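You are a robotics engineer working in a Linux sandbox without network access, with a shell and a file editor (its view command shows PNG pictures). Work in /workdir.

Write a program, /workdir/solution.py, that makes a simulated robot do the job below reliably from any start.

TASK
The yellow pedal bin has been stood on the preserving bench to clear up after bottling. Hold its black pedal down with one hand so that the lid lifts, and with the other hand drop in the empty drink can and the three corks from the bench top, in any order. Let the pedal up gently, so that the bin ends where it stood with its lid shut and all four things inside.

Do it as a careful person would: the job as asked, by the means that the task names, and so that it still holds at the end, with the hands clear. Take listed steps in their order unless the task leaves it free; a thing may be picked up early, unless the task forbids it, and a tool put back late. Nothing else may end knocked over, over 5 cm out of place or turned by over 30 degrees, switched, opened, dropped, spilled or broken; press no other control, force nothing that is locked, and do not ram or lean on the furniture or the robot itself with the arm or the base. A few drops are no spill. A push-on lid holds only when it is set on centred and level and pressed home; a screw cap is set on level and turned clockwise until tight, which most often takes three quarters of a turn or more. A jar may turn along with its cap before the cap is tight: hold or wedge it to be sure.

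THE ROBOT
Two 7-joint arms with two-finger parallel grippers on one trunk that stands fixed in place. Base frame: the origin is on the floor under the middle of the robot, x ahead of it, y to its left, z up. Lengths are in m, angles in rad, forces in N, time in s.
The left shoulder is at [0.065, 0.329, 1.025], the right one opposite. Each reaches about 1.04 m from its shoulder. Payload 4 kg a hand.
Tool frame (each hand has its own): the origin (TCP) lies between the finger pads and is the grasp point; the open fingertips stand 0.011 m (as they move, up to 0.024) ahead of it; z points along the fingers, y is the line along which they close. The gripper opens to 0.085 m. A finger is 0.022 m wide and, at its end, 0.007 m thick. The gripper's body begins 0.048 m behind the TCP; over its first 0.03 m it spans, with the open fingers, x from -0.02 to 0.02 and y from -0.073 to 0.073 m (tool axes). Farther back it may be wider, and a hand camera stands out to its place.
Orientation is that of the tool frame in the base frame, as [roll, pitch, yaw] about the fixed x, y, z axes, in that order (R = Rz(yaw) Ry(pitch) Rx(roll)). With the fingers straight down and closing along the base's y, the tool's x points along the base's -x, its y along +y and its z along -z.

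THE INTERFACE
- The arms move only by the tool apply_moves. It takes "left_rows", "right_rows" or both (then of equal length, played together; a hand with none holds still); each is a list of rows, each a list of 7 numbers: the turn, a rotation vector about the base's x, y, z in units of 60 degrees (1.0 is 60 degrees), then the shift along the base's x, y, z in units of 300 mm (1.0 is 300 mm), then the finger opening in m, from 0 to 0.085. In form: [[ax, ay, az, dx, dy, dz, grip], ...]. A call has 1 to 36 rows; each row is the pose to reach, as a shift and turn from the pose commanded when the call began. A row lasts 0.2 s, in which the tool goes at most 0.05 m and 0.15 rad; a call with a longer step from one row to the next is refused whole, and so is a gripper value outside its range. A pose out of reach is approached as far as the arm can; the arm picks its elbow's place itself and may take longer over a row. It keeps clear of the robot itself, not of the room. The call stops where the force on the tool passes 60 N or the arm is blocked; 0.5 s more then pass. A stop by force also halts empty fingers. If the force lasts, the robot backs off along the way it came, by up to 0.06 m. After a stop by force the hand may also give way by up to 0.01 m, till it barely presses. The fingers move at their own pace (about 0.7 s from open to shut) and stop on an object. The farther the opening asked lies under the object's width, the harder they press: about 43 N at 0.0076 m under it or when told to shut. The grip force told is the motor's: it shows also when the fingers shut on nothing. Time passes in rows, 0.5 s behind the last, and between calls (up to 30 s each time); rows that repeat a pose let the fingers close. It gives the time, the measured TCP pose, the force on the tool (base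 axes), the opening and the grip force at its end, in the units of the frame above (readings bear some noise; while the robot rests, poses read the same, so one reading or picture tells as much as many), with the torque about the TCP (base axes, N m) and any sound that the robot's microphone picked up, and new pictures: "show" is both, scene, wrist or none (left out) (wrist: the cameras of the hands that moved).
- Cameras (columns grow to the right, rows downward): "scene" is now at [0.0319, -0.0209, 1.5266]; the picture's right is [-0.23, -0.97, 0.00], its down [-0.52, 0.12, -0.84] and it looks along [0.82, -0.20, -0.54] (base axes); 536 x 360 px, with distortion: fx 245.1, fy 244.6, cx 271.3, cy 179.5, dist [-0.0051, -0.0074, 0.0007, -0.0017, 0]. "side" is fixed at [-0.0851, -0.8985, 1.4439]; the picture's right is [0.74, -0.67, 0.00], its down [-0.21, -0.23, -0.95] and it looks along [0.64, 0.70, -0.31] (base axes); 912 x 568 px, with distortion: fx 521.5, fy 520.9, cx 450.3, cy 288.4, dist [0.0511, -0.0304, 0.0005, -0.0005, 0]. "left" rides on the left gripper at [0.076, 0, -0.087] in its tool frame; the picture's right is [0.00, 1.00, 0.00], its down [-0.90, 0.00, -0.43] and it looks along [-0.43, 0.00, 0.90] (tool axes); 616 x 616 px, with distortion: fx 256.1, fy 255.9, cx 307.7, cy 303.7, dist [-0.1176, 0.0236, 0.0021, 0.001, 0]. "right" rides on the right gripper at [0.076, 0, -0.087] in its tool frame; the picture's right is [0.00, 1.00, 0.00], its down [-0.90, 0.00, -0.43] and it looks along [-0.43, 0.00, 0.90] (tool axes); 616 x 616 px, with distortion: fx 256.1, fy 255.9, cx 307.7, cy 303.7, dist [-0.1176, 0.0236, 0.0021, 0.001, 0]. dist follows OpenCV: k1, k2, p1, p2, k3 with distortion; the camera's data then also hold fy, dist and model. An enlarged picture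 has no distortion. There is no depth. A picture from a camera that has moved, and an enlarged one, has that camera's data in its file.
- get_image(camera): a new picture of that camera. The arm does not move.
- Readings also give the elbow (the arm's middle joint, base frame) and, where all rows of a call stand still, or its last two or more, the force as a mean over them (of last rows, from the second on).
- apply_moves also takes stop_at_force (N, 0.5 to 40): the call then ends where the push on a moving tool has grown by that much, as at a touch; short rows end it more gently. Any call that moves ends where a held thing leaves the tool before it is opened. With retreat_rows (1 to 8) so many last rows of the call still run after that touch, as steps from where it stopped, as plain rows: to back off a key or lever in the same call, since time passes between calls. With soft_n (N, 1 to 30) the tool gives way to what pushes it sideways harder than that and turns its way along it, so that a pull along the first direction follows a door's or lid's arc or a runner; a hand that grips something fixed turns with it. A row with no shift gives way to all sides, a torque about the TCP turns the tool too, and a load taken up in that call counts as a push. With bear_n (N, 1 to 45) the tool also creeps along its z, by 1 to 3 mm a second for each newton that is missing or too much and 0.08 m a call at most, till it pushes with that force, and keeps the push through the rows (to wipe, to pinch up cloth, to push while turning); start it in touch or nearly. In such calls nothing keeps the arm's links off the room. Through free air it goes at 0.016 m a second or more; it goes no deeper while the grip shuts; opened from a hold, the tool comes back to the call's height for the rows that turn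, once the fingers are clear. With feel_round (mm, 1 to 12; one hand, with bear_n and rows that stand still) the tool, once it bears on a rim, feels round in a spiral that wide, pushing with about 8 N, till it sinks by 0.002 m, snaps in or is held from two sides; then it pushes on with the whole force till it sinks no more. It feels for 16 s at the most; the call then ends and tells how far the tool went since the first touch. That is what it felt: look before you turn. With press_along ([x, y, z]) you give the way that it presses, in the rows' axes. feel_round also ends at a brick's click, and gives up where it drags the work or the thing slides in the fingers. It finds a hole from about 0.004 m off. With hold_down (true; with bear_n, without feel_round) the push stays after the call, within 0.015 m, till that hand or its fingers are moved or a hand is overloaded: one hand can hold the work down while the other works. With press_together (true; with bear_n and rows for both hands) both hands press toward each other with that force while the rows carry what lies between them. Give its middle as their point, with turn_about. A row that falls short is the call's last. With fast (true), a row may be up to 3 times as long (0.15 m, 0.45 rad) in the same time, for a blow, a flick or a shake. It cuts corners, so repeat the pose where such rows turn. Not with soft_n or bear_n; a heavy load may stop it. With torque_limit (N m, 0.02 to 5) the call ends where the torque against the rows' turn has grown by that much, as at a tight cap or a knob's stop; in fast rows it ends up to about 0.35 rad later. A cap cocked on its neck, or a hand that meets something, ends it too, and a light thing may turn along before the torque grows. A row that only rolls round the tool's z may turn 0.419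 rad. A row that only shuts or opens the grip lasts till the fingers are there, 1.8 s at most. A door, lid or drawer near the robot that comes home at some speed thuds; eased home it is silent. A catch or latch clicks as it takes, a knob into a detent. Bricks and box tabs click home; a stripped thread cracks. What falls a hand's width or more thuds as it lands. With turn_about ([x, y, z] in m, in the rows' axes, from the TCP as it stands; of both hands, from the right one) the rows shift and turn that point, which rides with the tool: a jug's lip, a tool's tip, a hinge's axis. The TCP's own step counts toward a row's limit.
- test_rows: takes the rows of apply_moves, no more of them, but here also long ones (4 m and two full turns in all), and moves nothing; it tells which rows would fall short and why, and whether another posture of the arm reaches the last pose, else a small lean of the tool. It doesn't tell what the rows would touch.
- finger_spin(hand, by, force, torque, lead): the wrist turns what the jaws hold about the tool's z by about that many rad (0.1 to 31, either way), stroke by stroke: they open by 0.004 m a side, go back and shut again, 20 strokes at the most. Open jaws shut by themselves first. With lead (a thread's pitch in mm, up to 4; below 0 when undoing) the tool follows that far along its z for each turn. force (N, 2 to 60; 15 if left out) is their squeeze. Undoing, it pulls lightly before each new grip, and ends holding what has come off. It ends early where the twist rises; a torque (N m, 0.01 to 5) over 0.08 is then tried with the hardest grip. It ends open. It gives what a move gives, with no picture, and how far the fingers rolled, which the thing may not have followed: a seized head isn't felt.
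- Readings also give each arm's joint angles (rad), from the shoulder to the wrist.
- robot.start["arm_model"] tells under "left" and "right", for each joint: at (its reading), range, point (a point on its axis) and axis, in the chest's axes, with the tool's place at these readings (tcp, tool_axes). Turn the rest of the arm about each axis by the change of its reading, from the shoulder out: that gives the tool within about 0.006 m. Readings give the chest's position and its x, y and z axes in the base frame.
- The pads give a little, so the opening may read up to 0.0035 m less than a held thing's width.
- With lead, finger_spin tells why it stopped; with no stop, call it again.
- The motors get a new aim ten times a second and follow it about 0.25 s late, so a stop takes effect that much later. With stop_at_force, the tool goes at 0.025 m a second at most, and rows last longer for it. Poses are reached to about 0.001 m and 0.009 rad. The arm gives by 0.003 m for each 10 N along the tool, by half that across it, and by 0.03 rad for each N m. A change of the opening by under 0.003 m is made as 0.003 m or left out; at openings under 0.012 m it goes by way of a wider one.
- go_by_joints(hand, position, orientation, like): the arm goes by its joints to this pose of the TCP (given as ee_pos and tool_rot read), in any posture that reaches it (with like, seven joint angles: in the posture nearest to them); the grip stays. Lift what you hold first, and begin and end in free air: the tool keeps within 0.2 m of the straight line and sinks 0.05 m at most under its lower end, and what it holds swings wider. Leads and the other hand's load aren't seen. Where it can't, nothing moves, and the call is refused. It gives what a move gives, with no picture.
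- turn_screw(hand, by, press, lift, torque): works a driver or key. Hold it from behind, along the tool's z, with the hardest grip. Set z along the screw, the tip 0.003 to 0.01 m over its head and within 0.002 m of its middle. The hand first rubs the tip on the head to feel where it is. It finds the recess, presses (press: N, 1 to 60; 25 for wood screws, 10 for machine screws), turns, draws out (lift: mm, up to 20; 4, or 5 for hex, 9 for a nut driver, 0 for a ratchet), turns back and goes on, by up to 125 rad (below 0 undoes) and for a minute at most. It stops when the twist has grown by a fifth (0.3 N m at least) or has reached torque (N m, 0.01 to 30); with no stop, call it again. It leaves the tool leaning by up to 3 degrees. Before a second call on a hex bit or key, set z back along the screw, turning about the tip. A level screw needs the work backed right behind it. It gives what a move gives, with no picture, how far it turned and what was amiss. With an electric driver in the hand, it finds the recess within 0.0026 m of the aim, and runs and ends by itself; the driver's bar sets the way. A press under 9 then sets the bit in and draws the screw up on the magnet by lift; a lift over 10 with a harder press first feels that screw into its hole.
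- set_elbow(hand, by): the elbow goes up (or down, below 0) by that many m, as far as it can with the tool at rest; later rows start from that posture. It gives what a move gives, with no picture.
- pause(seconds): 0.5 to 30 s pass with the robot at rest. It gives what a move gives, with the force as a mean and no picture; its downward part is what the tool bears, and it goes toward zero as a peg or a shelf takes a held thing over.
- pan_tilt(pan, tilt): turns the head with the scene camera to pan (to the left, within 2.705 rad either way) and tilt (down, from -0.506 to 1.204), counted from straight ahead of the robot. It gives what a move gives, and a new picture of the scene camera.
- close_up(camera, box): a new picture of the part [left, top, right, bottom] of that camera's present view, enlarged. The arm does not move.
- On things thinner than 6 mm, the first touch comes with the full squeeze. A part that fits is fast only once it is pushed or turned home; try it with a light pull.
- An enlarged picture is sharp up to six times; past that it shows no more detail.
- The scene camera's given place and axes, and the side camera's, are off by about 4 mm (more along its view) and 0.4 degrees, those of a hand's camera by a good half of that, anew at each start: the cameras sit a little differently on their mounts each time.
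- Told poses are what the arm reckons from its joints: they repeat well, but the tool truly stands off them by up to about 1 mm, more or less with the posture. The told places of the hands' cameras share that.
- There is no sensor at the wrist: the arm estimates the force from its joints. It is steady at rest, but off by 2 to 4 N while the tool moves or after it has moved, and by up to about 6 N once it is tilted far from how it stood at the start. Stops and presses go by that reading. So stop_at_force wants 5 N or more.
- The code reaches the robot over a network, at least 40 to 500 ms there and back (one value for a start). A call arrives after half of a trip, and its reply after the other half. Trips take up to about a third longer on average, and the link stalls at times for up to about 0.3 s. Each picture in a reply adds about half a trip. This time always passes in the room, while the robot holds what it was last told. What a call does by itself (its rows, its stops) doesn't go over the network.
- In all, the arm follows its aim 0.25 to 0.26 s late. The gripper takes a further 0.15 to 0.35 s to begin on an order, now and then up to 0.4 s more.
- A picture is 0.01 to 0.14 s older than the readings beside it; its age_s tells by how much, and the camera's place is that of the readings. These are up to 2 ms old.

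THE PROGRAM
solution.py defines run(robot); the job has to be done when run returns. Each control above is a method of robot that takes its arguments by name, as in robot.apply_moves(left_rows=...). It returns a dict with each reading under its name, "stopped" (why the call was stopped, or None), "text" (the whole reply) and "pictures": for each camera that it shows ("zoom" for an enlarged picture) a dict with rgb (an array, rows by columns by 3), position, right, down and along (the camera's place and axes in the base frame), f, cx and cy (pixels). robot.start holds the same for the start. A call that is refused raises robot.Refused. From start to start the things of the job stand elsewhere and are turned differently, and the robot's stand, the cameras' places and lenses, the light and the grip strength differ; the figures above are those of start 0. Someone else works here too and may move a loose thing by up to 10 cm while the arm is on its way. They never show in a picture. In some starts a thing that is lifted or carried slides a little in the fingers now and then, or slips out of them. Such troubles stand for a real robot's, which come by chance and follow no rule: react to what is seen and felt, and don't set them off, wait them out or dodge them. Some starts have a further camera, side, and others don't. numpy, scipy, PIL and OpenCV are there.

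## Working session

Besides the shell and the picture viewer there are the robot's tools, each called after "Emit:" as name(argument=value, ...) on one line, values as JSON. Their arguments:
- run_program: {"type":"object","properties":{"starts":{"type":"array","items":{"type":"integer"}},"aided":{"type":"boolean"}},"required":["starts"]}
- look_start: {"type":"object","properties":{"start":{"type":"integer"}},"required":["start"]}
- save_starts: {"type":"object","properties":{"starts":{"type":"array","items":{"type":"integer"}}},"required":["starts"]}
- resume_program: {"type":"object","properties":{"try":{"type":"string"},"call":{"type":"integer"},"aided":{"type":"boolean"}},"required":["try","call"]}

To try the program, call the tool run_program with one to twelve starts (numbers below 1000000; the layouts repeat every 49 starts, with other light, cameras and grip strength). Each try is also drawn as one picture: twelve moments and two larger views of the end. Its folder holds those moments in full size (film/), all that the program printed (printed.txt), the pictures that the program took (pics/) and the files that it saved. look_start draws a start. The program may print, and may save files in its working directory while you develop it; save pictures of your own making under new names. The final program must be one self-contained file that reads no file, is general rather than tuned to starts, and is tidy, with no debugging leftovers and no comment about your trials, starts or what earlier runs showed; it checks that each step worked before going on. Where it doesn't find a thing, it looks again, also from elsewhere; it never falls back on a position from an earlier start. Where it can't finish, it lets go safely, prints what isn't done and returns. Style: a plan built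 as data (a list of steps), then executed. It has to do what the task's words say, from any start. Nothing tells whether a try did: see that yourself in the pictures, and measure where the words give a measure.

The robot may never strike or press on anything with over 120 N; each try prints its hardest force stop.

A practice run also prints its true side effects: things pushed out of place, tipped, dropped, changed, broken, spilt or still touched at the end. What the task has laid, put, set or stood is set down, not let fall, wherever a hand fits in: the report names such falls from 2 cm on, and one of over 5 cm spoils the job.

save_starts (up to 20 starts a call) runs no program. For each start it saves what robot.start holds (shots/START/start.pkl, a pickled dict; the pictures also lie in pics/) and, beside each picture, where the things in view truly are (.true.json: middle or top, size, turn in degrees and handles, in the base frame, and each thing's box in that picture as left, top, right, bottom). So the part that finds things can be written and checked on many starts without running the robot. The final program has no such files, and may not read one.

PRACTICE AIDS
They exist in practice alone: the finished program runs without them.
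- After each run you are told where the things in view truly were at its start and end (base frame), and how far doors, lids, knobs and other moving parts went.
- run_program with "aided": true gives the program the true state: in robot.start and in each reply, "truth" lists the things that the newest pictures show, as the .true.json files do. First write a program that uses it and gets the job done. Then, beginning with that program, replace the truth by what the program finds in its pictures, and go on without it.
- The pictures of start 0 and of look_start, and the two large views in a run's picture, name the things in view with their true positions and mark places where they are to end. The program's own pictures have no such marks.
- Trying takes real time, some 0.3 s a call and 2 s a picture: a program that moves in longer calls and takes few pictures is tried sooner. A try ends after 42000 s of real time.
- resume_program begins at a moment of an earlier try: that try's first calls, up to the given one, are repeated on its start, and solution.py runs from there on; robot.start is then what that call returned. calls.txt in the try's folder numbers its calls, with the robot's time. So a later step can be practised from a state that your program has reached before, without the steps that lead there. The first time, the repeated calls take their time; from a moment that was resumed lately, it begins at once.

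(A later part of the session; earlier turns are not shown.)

Emit:
run_program(starts=[848441,898209,841001,887872,775761,31511,107537,348713,104985,954924,206220,552201])

```text
start 848441: the program ran to its end; ended at 595 s after 278 calls; force stops 0; side effects: none; picture: runs/032_start848441/film.png
truly, at the start (base frame, m): empty lemonade can middle [0.609, -0.204, 0.917], turned -145.0 degrees; yellow recycling bin middle [0.728, 0.175, 1.032], turned 86.0 degrees; cork middle [0.563, 0.329, 0.881], turned 180.0 degrees; cork middle [0.541, 0.532, 0.881], turned -134.0 degrees; cork middle [0.554, 0.212, 0.881], turned 141.0 degrees; vinegar cruet middle [0.566, 0.41, 0.902], turned -90.0 degrees; yellow recycling bin lid middle [0.729, 0.175, 1.223], turned to -0.0 degrees (shut 0.0, open 94.0); lettuce middle [0.6, 0.65, 0.906], turned -90.0 degrees
truly, at the end (base frame, m): empty lemonade can middle [0.668, 0.173, 0.917], turned 177.0 degrees; yellow recycling bin middle [0.727, 0.177, 1.032], turned 88.0 degrees; cork middle [0.818, 0.167, 0.896], turned -145.0 degrees; cork middle [0.76, 0.154, 0.896], turned -2.0 degrees; cork middle [0.758, 0.1, 0.905], turned 131.0 degrees
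truly, parts that move: yellow recycling bin lid turns from 0 (shut) to 94 (open) degrees: -0 at the start, -0 to 68.2 on the way, -0 at the end; vinegar crock tap turns from 0 (shut) to 90 (open) degrees: 0 at the start, 0 to 0 on the way, 0 at the end; can crusher lever turns from 0 (shut) to 85 (open) degrees: 85 at the start, 85 to 85 on the way, 85 at the end; yellow recycling bin pedal turns from 0 (shut) to 6 (open) degrees: -0 at the start, -0 to 6.5 on the way, -0 at the end; empty preserving jar lid turns from 0 (shut) to 115 (open) degrees: -0 at the start, -0 to -0 on the way, -0 at the end; empty preserving jar lid turns from 0 (shut) to 115 (open) degrees: -0 at the start, -0 to -0 on the way, -0 at the end; empty preserving jar lid turns from 0 (shut) to 115 (open) degrees: -0 at the start, -0 to -0 on the way, -0 at the end; jar of mirabelles clip turns from 0 (shut) to 110 (open) degrees: -0 at the start, -0 to -0 on the way, -0 at the end
Done.

start 898209: the program ran to its end; ended at 587 s after 271 calls; force stops 0; side effects: none; picture: runs/032_start898209/film.png
truly, at the start (base frame, m): empty lemonade can middle [0.531, -0.392, 0.917], turned -127.0 degrees; yellow recycling bin middle [0.905, -0.166, 1.032], turned -132.0 degrees; cork middle [0.541, 0.313, 0.881], turned 118.0 degrees; cork middle [0.537, 0.262, 0.881], turned -32.0 degrees; cork middle [0.817, 0.169, 0.881], turned 176.0 degrees; vinegar cruet middle [0.631, 0.36, 0.902], turned -90.0 degrees; lettuce middle [0.55, 0.6, 0.906], turned -90.0 degrees; vinegar crock tap middle [0.765, 0.38, 1.043], turned to 0.0 degrees (shut 0.0, open 90.0)
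truly, at the end (base frame, m): empty lemonade can middle [0.834, -0.161, 0.917], turned 176.0 degrees; yellow recycling bin middle [0.906, -0.165, 1.032], turned -135.0 degrees; cork middle [0.962, -0.096, 0.896], turned -65.0 degrees; cork middle [0.951, -0.219, 0.896], turned 40.0 degrees; cork middle [1.0, -0.131, 0.896], turned -163.0 degrees; lettuce middle [0.55, 0.6, 0.906], turned -90.0 degrees
truly, parts that move: vinegar crock tap turns from 0 (shut) to 90 (open) degrees: 0 at the start, 0 to 0 on the way, 0 at the end; can crusher lever turns from 0 (shut) to 85 (open) degrees: 85 at the start, 85 to 85 on the way, 85 at the end; yellow recycling bin pedal turns from 0 (shut) to 6 (open) degrees: -0 at the start, -0 to 6.5 on the way, -0 at the end; yellow recycling bin lid turns from 0 (shut) to 94 (open) degrees: -0 at the start, -0 to 68.2 on the way, -0 at the end; empty preserving jar lid turns from 0 (shut) to 115 (open) degrees: -0 at the start, -0 to -0 on the way, -0 at the end; jar of mirabelles clip turns from 0 (shut) to 110 (open) degrees: -0 at the start, -0 to -0 on the way, -0 at the end; jar of stewed apple clip turns from 0 (shut) to 110 (open) degrees: -0 at the start, -0 to -0 on the way, -0 at the end; empty preserving jar lid turns from 0 (shut) to 115 (open) degrees: -0 at the start, -0 to -0 on the way, -0 at the end
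a can has slipped out of the fingers
a cork has slipped out of the fingers
Done.

start 841001: the program ran to its end; ended at 878 s after 375 calls; force stops 0; side effects: none; picture: runs/032_start841001/film.png
truly, at the start (base frame, m): empty lemonade can middle [0.5, -0.203, 0.917], turned 86.0 degrees; yellow recycling bin middle [0.875, 0.047, 1.032], turned 26.0 degrees; cork middle [0.59, 0.311, 0.881], turned -103.0 degrees; cork middle [0.501, 0.443, 0.881], turned -173.0 degrees; cork middle [0.587, 0.168, 0.881], turned -141.0 degrees; vinegar cruet middle [0.55, 0.524, 0.902], turned -90.0 degrees; vinegar crock tap middle [0.765, 0.43, 1.043], turned to 0.0 degrees (shut 0.0, open 90.0); lettuce middle [0.55, 0.65, 0.906], turned -90.0 degrees
truly, at the end (base frame, m): empty lemonade can middle [0.833, 0.028, 0.917], turned 129.0 degrees; yellow recycling bin middle [0.878, 0.05, 1.032], turned 23.0 degrees; cork middle [0.926, 0.067, 0.896], turned -80.0 degrees; cork middle [0.966, 0.009, 0.896], turned -41.0 degrees; cork middle [0.931, -0.036, 0.896], turned 117.0 degrees; vinegar cruet middle [0.55, 0.524, 0.902], turned -90.0 degrees; lettuce middle [0.55, 0.65, 0.906], turned -90.0 degrees
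truly, parts that move: vinegar crock tap turns from 0 (shut) to 90 (open) degrees: 0 at the start, 0 to 0 on the way, 0 at the end; can crusher lever turns from 0 (shut) to 85 (open) degrees: 85 at the start, 85 to 85 on the way, 85 at the end; yellow recycling bin pedal turns from 0 (shut) to 6 (open) degrees: -0 at the start, -0 to 6.5 on the way, -0 at the end; yellow recycling bin lid turns from 0 (shut) to 94 (open) degrees: -0 at the start, -0 to 68.2 on the way, -0 at the end; empty preserving jar lid turns from 0 (shut) to 115 (open) degrees: -0 at the start, -0 to -0 on the way, -0 at the end; jar of stewed apple clip turns from 0 (shut) to 110 (open) degrees: -0 at the start, -0 to -0 on the way, -0 at the end; empty preserving jar lid turns from 0 (shut) to 115 (open) degrees: -0 at the start, -0 to -0 on the way, -0 at the end; empty preserving jar lid turns from 0 (shut) to 115 (open) degrees: -0 at the start, -0 to -0 on the way, -0 at the end
drop_in: the left hand cannot get over the bin
drop_in: the left hand cannot get over the bin
Done.

start 887872: the program ran to its end; ended at 577 s after 259 calls; force stops 0; side effects: none; picture: runs/032_start887872/film.png
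truly, at the start (base frame, m): empty lemonade can middle [0.586, -0.082, 0.917], turned -164.0 degrees; yellow recycling bin middle [0.89, 0.049, 1.032], turned -134.0 degrees; cork middle [0.532, 0.033, 0.881], turned -17.0 degrees; cork middle [0.557, 0.212, 0.881], turned 126.0 degrees; cork middle [0.684, 0.01, 0.881], turned 172.0 degrees; vinegar cruet middle [0.614, 0.36, 0.902], turned -90.0 degrees; lettuce middle [0.55, 0.6, 0.906], turned -90.0 degrees; vinegar crock tap middle [0.765, 0.38, 1.043], turned to 0.0 degrees (shut 0.0, open 90.0)
truly, at the end (base frame, m): empty lemonade can middle [0.881, -0.023, 0.917], turned 84.0 degrees; yellow recycling bin middle [0.889, 0.047, 1.032], turned -135.0 degrees; cork middle [0.802, 0.0, 0.905], turned -86.0 degrees; cork middle [0.902, 0.143, 0.896], turned -96.0 degrees; cork middle [0.87, 0.057, 0.896], turned 118.0 degrees; lettuce middle [0.55, 0.6, 0.906], turned -90.0 degrees
truly, parts that move: vinegar crock tap turns from 0 (shut) to 90 (open) degrees: 0 at the start, 0 to 0 on the way, 0 at the end; yellow recycling bin pedal turns from 0 (shut) to 6 (open) degrees: -0 at the start, -0 to 6.5 on the way, -0 at the end; empty preserving jar lid turns from 0 (shut) to 115 (open) degrees: -0 at the start, -0 to -0 on the way, -0 at the end; empty preserving jar clip turns from 0 (shut) to 110 (open) degrees: -0 at the start, -0 to -0 on the way, -0 at the end; yellow recycling bin lid turns from 0 (shut) to 94 (open) degrees: -0 at the start, -0 to 68.2 on the way, -0 at the end; can crusher lever turns from 0 (shut) to 85 (open) degrees: 85 at the start, 85 to 85 on the way, 85 at the end
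a cork has slipped out of the fingers
Done.

start 775761: the program ran to its end; ended at 586 s after 264 calls; force stops 0; side effects: none; picture: runs/032_start775761/film.png
truly, at the start (base frame, m): empty lemonade can middle [0.483, -0.357, 0.917], turned -1.0 degrees; yellow recycling bin middle [0.916, -0.078, 1.032], turned 34.0 degrees; cork middle [0.512, 0.094, 0.881], turned -58.0 degrees; cork middle [0.588, 0.153, 0.881], turned 129.0 degrees; cork middle [0.484, 0.011, 0.881], turned -104.0 degrees; vinegar cruet middle [0.55, 0.214, 0.902], turned -90.0 degrees; lettuce middle [0.55, 0.6, 0.906], turned -90.0 degrees; vinegar crock tap middle [0.765, 0.38, 1.043], turned to 0.0 degrees (shut 0.0, open 90.0)
truly, at the end (base frame, m): empty lemonade can middle [0.945, -0.035, 0.917], turned 116.0 degrees; yellow recycling bin middle [0.916, -0.078, 1.032], turned 35.0 degrees; cork middle [0.976, -0.16, 0.896], turned -54.0 degrees; cork middle [0.848, -0.155, 0.896], turned 47.0 degrees; cork middle [0.868, -0.017, 0.896], turned -51.0 degrees; lettuce middle [0.55, 0.6, 0.906], turned -90.0 degrees
truly, parts that move: vinegar crock tap turns from 0 (shut) to 90 (open) degrees: 0 at the start, 0 to 0 on the way, 0 at the end; empty preserving jar lid turns from 0 (shut) to 115 (open) degrees: -0 at the start, -0 to -0 on the way, -0 at the end; yellow recycling bin lid turns from 0 (shut) to 94 (open) degrees: -0 at the start, -0 to 68.2 on the way, -0 at the end; yellow recycling bin pedal turns from 0 (shut) to 6 (open) degrees: -0 at the start, -0 to 6.5 on the way, -0 at the end; can crusher lever turns from 0 (shut) to 85 (open) degrees: 85 at the start, 85 to 85 on the way, 85 at the end; jar of mirabelles clip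 turns from 0 (shut) to 110 (open) degrees: -0 at the start, -0 to -0 on the way, -0 at the end; jar of cherries clip turns from 0 (shut) to 110 (open) degrees: -0 at the start, -0 to -0 on the way, -0 at the end; jar of mirabelles lid turns from 0 (shut) to 115 (open) degrees: -0 at the start, -0 to -0 on the way, -0 at the end
Done.

start 31511: the program ran to its end; ended at 517 s after 247 calls; force stops 0; side effects: none; picture: runs/032_start31511/film.png
truly, at the start (base frame, m): empty lemonade can middle [0.551, -0.09, 0.917], turned 137.0 degrees; yellow recycling bin middle [0.86, 0.155, 1.032], turned 80.0 degrees; cork middle [0.614, 0.35, 0.881], turned -9.0 degrees; cork middle [0.589, 0.507, 0.881], turned 153.0 degrees; cork middle [0.528, 0.008, 0.881], turned -66.0 degrees; vinegar cruet middle [0.55, 0.38, 0.902], turned -90.0 degrees; vinegar crock tap middle [0.765, 0.43, 1.043], turned to 0.0 degrees (shut 0.0, open 90.0); lettuce middle [0.55, 0.65, 0.906], turned -90.0 degrees
truly, at the end (base frame, m): empty lemonade can middle [0.873, 0.094, 0.941], turned 48.0 degrees; yellow recycling bin middle [0.861, 0.158, 1.032], turned 82.0 degrees; cork middle [0.882, 0.16, 0.896], turned 159.0 degrees; cork middle [0.91, 0.143, 0.896], turned 138.0 degrees; cork middle [0.932, 0.116, 0.896], turned 142.0 degrees
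truly, parts that move: vinegar crock tap turns from 0 (shut) to 90 (open) degrees: 0 at the start, 0 to 0 on the way, 0 at the end; yellow recycling bin lid turns from 0 (shut) to 94 (open) degrees: -0 at the start, -0 to 68.2 on the way, -0 at the end; yellow recycling bin pedal turns from 0 (shut) to 6 (open) degrees: -0 at the start, -0 to 6.5 on the way, -0 at the end; can crusher lever turns from 0 (shut) to 85 (open) degrees: 85 at the start, 85 to 85 on the way, 85 at the end; jar of mirabelles clip turns from 0 (shut) to 110 (open) degrees: -0 at the start, -0 to -0 on the way, -0 at the end; jar of ratatouille clip turns from 0 (shut) to 110 (open) degrees: -0 at the start, -0 to -0 on the way, -0 at the end; jar of stewed apple clip turns from 0 (shut) to 110 (open) degrees: -0 at the start, -0 to -0 on the way, -0 at the end; jar of mirabelles lid turns from 0 (shut) to 115 (open) degrees: -0 at the start, -0 to -0 on the way, -0 at the end
Done.

start 107537: the program ran to its end; ended at 558 s after 244 calls; force stops 0; side effects: none; picture: runs/032_start107537/film.png
truly, at the start (base frame, m): empty lemonade can middle [0.547, -0.24, 0.917], turned -113.0 degrees; yellow recycling bin middle [0.917, -0.052, 1.032], turned -129.0 degrees; cork middle [0.584, 0.153, 0.881], turned 177.0 degrees; cork middle [0.467, 0.242, 0.881], turned 49.0 degrees; cork middle [0.551, 0.347, 0.881], turned -146.0 degrees; vinegar cruet middle [0.642, 0.41, 0.902], turned -90.0 degrees; vinegar crock tap middle [0.765, 0.43, 1.043], turned to 0.0 degrees (shut 0.0, open 90.0); lettuce middle [0.55, 0.65, 0.906], turned -90.0 degrees
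truly, at the end (base frame, m): empty lemonade can middle [0.912, -0.108, 0.917], turned 115.0 degrees; yellow recycling bin middle [0.913, -0.05, 1.032], turned -133.0 degrees; cork middle [0.841, -0.107, 0.896], turned -40.0 degrees; cork middle [0.819, -0.026, 0.896], turned -28.0 degrees; cork middle [0.828, -0.066, 0.905], turned -22.0 degrees; lettuce middle [0.55, 0.65, 0.906], turned -90.0 degrees
truly, parts that move: vinegar crock tap turns from 0 (shut) to 90 (open) degrees: 0 at the start, 0 to 0 on the way, 0 at the end; yellow recycling bin pedal turns from 0 (shut) to 6 (open) degrees: -0 at the start, -0 to 6.5 on the way, -0 at the end; yellow recycling bin lid turns from 0 (shut) to 94 (open) degrees: -0 at the start, -0 to 68.2 on the way, -0 at the end; can crusher lever turns from 0 (shut) to 85 (open) degrees: 85 at the start, 85 to 85 on the way, 85 at the end; empty preserving jar lid turns from 0 (shut) to 115 (open) degrees: -0 at the start, -0 to -0 on the way, -0 at the end; jar of mirabelles clip turns from 0 (shut) to 110 (open) degrees: -0 at the start, -0 to -0 on the way, -0 at the end; jar of cherries clip turns from 0 (shut) to 110 (open) degrees: -0 at the start, -0 to -0 on the way, -0 at the end; jar of mirabelles lid turns from 0 (shut) to 115 (open) degrees: -0 at the start, -0 to -0 on the way, -0 at the end
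Done.

start 348713: the program ran to its end; ended at 338 s after 157 calls; force stops 0; side effects: none; picture: runs/032_start348713/film.png
truly, at the start (base frame, m): empty lemonade can middle [0.647, -0.202, 0.917], turned 125.0 degrees; yellow recycling bin middle [0.928, -0.057, 1.032], turned -145.0 degrees; cork middle [0.664, 0.38, 0.881], turned 176.0 degrees; cork middle [0.529, 0.383, 0.881], turned 171.0 degrees; cork middle [0.651, 0.202, 0.881], turned 164.0 degrees; vinegar cruet middle [0.6, 0.516, 0.902], turned -90.0 degrees; lettuce middle [0.6, 0.65, 0.906], turned -90.0 degrees
truly, at the end (base frame, m): empty lemonade can middle [0.887, -0.023, 0.917], turned -88.0 degrees; yellow recycling bin middle [0.928, -0.057, 1.032], turned -145.0 degrees; cork middle [0.925, -0.15, 0.896], turned -129.0 degrees; cork middle [0.851, -0.109, 0.896], turned -69.0 degrees; cork middle [0.995, -0.112, 0.896], turned 89.0 degrees
truly, parts that move: vinegar crock tap turns from 0 (shut) to 90 (open) degrees: 0 at the start, 0 to 0 on the way, 0 at the end; empty preserving jar lid turns from 0 (shut) to 115 (open) degrees: -0 at the start, -0 to -0 on the way, -0 at the end; yellow recycling bin pedal turns from 0 (shut) to 6 (open) degrees: -0 at the start, -0 to 6.5 on the way, -0 at the end; empty preserving jar clip turns from 0 (shut) to 110 (open) degrees: -0 at the start, -0 to -0 on the way, -0 at the end; empty preserving jar lid turns from 0 (shut) to 115 (open) degrees: -0 at the start, -0 to -0 on the way, -0 at the end; yellow recycling bin lid turns from 0 (shut) to 94 (open) degrees: -0 at the start, -0 to 68.2 on the way, -0 at the end; empty preserving jar lid turns from 0 (shut) to 115 (open) degrees: -0 at the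 start, -0 to -0 on the way, -0 at the end; jar of mirabelles clip turns from 0 (shut) to 110 (open) degrees: -0 at the start, -0 to -0 on the way, -0 at the end
Done.

start 104985: the program ran to its end; ended at 641 s after 260 calls; force stops 0; side effects: none; picture: runs/032_start104985/film.png
truly, at the start (base frame, m): empty lemonade can middle [0.598, -0.297, 0.917], turned -33.0 degrees; yellow recycling bin middle [0.878, 0.001, 1.032], turned 141.0 degrees; cork middle [0.583, 0.234, 0.881], turned -26.0 degrees; cork middle [0.48, 0.429, 0.881], turned 74.0 degrees; cork middle [0.608, 0.132, 0.881], turned 3.0 degrees; vinegar cruet middle [0.55, 0.447, 0.902], turned -90.0 degrees; lettuce middle [0.55, 0.6, 0.906], turned -90.0 degrees; vinegar crock tap middle [0.765, 0.38, 1.043], turned to 0.0 degrees (shut 0.0, open 90.0)
truly, at the end (base frame, m): empty lemonade can middle [0.83, 0.029, 0.917], turned -129.0 degrees; yellow recycling bin middle [0.873, 0.006, 1.032], turned 144.0 degrees; cork middle [0.92, -0.077, 0.896], turned 124.0 degrees; cork middle [0.97, -0.025, 0.896], turned 161.0 degrees; cork middle [0.866, 0.107, 0.896], turned -87.0 degrees; lettuce middle [0.55, 0.6, 0.906], turned -90.0 degrees; vinegar cruet middle [0.55, 0.447, 0.902], turned -90.0 degrees
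truly, parts that move: vinegar crock tap turns from 0 (shut) to 90 (open) degrees: 0 at the start, 0 to 0 on the way, 0 at the end; yellow recycling bin lid turns from 0 (shut) to 94 (open) degrees: -0 at the start, -0 to 68.2 on the way, -0 at the end; yellow recycling bin pedal turns from 0 (shut) to 6 (open) degrees: -0 at the start, -0 to 6.5 on the way, -0 at the end; can crusher lever turns from 0 (shut) to 85 (open) degrees: 85 at the start, 85 to 85 on the way, 85 at the end; empty preserving jar lid turns from 0 (shut) to 115 (open) degrees: -0 at the start, -0 to -0 on the way, -0 at the end; jar of cherries clip turns from 0 (shut) to 110 (open) degrees: -0 at the start, -0 to -0 on the way, -0 at the end; jar of mirabelles clip turns from 0 (shut) to 110 (open) degrees: -0 at the start, -0 to -0 on the way, -0 at the end; jar of mirabelles lid turns from 0 (shut) to 115 (open) degrees: -0 at the start, -0 to -0 on the way, -0 at the end
Done.

start 954924: the program ran to its end; ended at 333 s after 154 calls; force stops 0; side effects: none; picture: runs/032_start954924/film.png
truly, at the start (base frame, m): empty lemonade can middle [0.558, -0.065, 0.917], turned -98.0 degrees; yellow recycling bin middle [0.827, 0.08, 1.032], turned -76.0 degrees; cork middle [0.563, 0.229, 0.881], turned -61.0 degrees; cork middle [0.501, 0.216, 0.881], turned 87.0 degrees; cork middle [0.523, 0.352, 0.881], turned 116.0 degrees; vinegar cruet middle [0.55, 0.485, 0.902], turned -90.0 degrees; lettuce middle [0.55, 0.6, 0.906], turned -90.0 degrees; vinegar crock tap middle [0.765, 0.38, 1.043], turned to 0.0 degrees (shut 0.0, open 90.0)
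truly, at the end (base frame, m): empty lemonade can middle [0.874, 0.056, 0.917], turned -115.0 degrees; yellow recycling bin middle [0.827, 0.08, 1.032], turned -77.0 degrees; cork middle [0.782, 0.066, 0.896], turned -97.0 degrees; cork middle [0.736, 0.111, 0.905], turned 52.0 degrees; cork middle [0.814, 0.13, 0.896], turned 31.0 degrees; lettuce middle [0.55, 0.6, 0.906], turned -90.0 degrees; vinegar cruet middle [0.55, 0.485, 0.902], turned -90.0 degrees
truly, parts that move: vinegar crock tap turns from 0 (shut) to 90 (open) degrees: 0 at the start, 0 to 0 on the way, 0 at the end; yellow recycling bin pedal turns from 0 (shut) to 6 (open) degrees: -0 at the start, -0 to 6.5 on the way, -0 at the end; yellow recycling bin lid turns from 0 (shut) to 94 (open) degrees: -0 at the start, -0 to 68.2 on the way, -0 at the end; empty preserving jar lid turns from 0 (shut) to 115 (open) degrees: -0 at the start, -0 to -0 on the way, -0 at the end; jar of tomato sauce clip turns from 0 (shut) to 110 (open) degrees: -0 at the start, -0 to -0 on the way, -0 at the end; jar of cherries clip turns from 0 (shut) to 110 (open) degrees: -0 at the start, -0 to -0 on the way, -0 at the end; jar of mirabelles clip turns from 0 (shut) to 110 (open) degrees: -0 at the start, -0 to -0 on the way, -0 at the end; jar of cherries clip turns from 0 (shut) to 110 (open) degrees: -0 at the start, -0 to -0 on the way, -0 at the end
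Done.

start 206220: the program ran to its end; ended at 309 s after 146 calls; force stops 0; side effects: none; picture: runs/032_start206220/film.png
truly, at the start (base frame, m): empty lemonade can middle [0.574, -0.128, 0.917], turned 148.0 degrees; yellow recycling bin middle [0.818, 0.025, 1.032], turned -173.0 degrees; cork middle [0.542, 0.377, 0.881], turned -4.0 degrees; cork middle [0.597, 0.295, 0.881], turned -150.0 degrees; cork middle [0.614, 0.108, 0.881], turned 3.0 degrees; vinegar cruet middle [0.6, 0.457, 0.902], turned -90.0 degrees; lettuce middle [0.6, 0.6, 0.906], turned -90.0 degrees
truly, at the end (base frame, m): empty lemonade can middle [0.81, -0.046, 0.917], turned -96.0 degrees; yellow recycling bin middle [0.818, 0.025, 1.032], turned -173.0 degrees; cork middle [0.742, -0.031, 0.906], turned -82.0 degrees; cork middle [0.742, 0.006, 0.896], turned 95.0 degrees; cork middle [0.787, 0.053, 0.896], turned -77.0 degrees
truly, parts that move: vinegar crock tap turns from 0 (shut) to 90 (open) degrees: 0 at the start, 0 to 0 on the way, 0 at the end; yellow recycling bin pedal turns from 0 (shut) to 6 (open) degrees: -0 at the start, -0 to 6.5 on the way, -0 at the end; empty preserving jar lid turns from 0 (shut) to 115 (open) degrees: -0 at the start, -0 to -0 on the way, -0 at the end; yellow recycling bin lid turns from 0 (shut) to 94 (open) degrees: -0 at the start, -0 to 68.2 on the way, -0 at the end; empty preserving jar clip turns from 0 (shut) to 110 (open) degrees: -0 at the start, -0 to -0 on the way, -0 at the end; jar of mirabelles clip turns from 0 (shut) to 110 (open) degrees: -0 at the start, -0 to -0 on the way, -0 at the end; empty preserving jar lid turns from 0 (shut) to 115 (open) degrees: -0 at the start, -0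 to -0 on the way, -0 at the end; empty preserving jar lid turns from 0 (shut) to 115 (open) degrees: -0 at the start, -0 to -0 on the way, -0 at the end
Done.

start 552201: the program ran to its end; ended at 349 s after 164 calls; force stops 0; side effects: none; picture: runs/032_start552201/film.png
truly, at the start (base frame, m): empty lemonade can middle [0.654, -0.298, 0.917], turned 110.0 degrees; yellow recycling bin middle [0.87, -0.061, 1.032], turned -172.0 degrees; cork middle [0.664, 0.264, 0.881], turned 172.0 degrees; cork middle [0.583, 0.157, 0.881], turned 41.0 degrees; cork middle [0.514, 0.267, 0.881], turned -134.0 degrees; vinegar cruet middle [0.6, 0.431, 0.902], turned -90.0 degrees; lettuce middle [0.6, 0.6, 0.906], turned -90.0 degrees
truly, at the end (base frame, m): empty lemonade can middle [0.837, -0.041, 0.917], turned 68.0 degrees; yellow recycling bin middle [0.87, -0.061, 1.032], turned -172.0 degrees; cork middle [0.911, -0.105, 0.896], turned -27.0 degrees; cork middle [0.78, -0.086, 0.896], turned -6.0 degrees; cork middle [0.892, 0.033, 0.896], turned 91.0 degrees; lettuce middle [0.6, 0.6, 0.906], turned -90.0 degrees
truly, parts that move: vinegar crock tap turns from 0 (shut) to 90 (open) degrees: 0 at the start, 0 to 0 on the way, 0 at the end; yellow recycling bin pedal turns from 0 (shut) to 6 (open) degrees: -0 at the start, -0 to 6.5 on the way, -0 at the end; empty preserving jar lid turns from 0 (shut) to 115 (open) degrees: -0 at the start, -0 to -0 on the way, -0 at the end; empty preserving jar clip turns from 0 (shut) to 110 (open) degrees: -0 at the start, -0 to -0 on the way, -0 at the end; yellow recycling bin lid turns from 0 (shut) to 94 (open) degrees: -0 at the start, -0 to 68.2 on the way, -0 at the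 end; jar of mirabelles clip turns from 0 (shut) to 110 (open) degrees: -0 at the start, -0 to -0 on the way, -0 at the end; jar of cherries clip turns from 0 (shut) to 110 (open) degrees: -0 at the start, -0 to -0 on the way, -0 at the end; jar of ratatouille clip turns from 0 (shut) to 110 (open) degrees: -0 at the start, -0 to -0 on the way, -0 at the end
Done.
```

```bash
cd /workdir && md5sum solution.py && for d in runs/032_*; do echo "== $d"; cat $d/printed.txt; done; ls runs/032_start841001 runs/032_start841001/film
```

```text
ede60d8d748cad2cf9834c6a4501a534  solution.py
== runs/032_start104985
Done.
== runs/032_start107537
Done.
== runs/032_start206220
Done.
== runs/032_start31511
Done.
== runs/032_start348713
Done.
== runs/032_start552201
Done.
== runs/032_start775761
Done.
== runs/032_start841001
drop_in: the left hand cannot get over the bin
drop_in: the left hand cannot get over the bin
Done.
== runs/032_start848441
Done.
== runs/032_start887872
a cork has slipped out of the fingers
Done.
== runs/032_start898209
a can has slipped out of the fingers
a cork has slipped out of the fingers
Done.
== runs/032_start954924
Done.
runs/032_start841001:
calls.txt
film
film.png
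pics
printed.txt
solution.py

runs/032_start841001/film:
00_0s.png
01_42s.png
02_86s.png
03_140s.png
04_207s.png
05_313s.png
06_448s.png
07_525s.png
08_603s.png
09_678s.png
10_776s.png
11_878s.png
```

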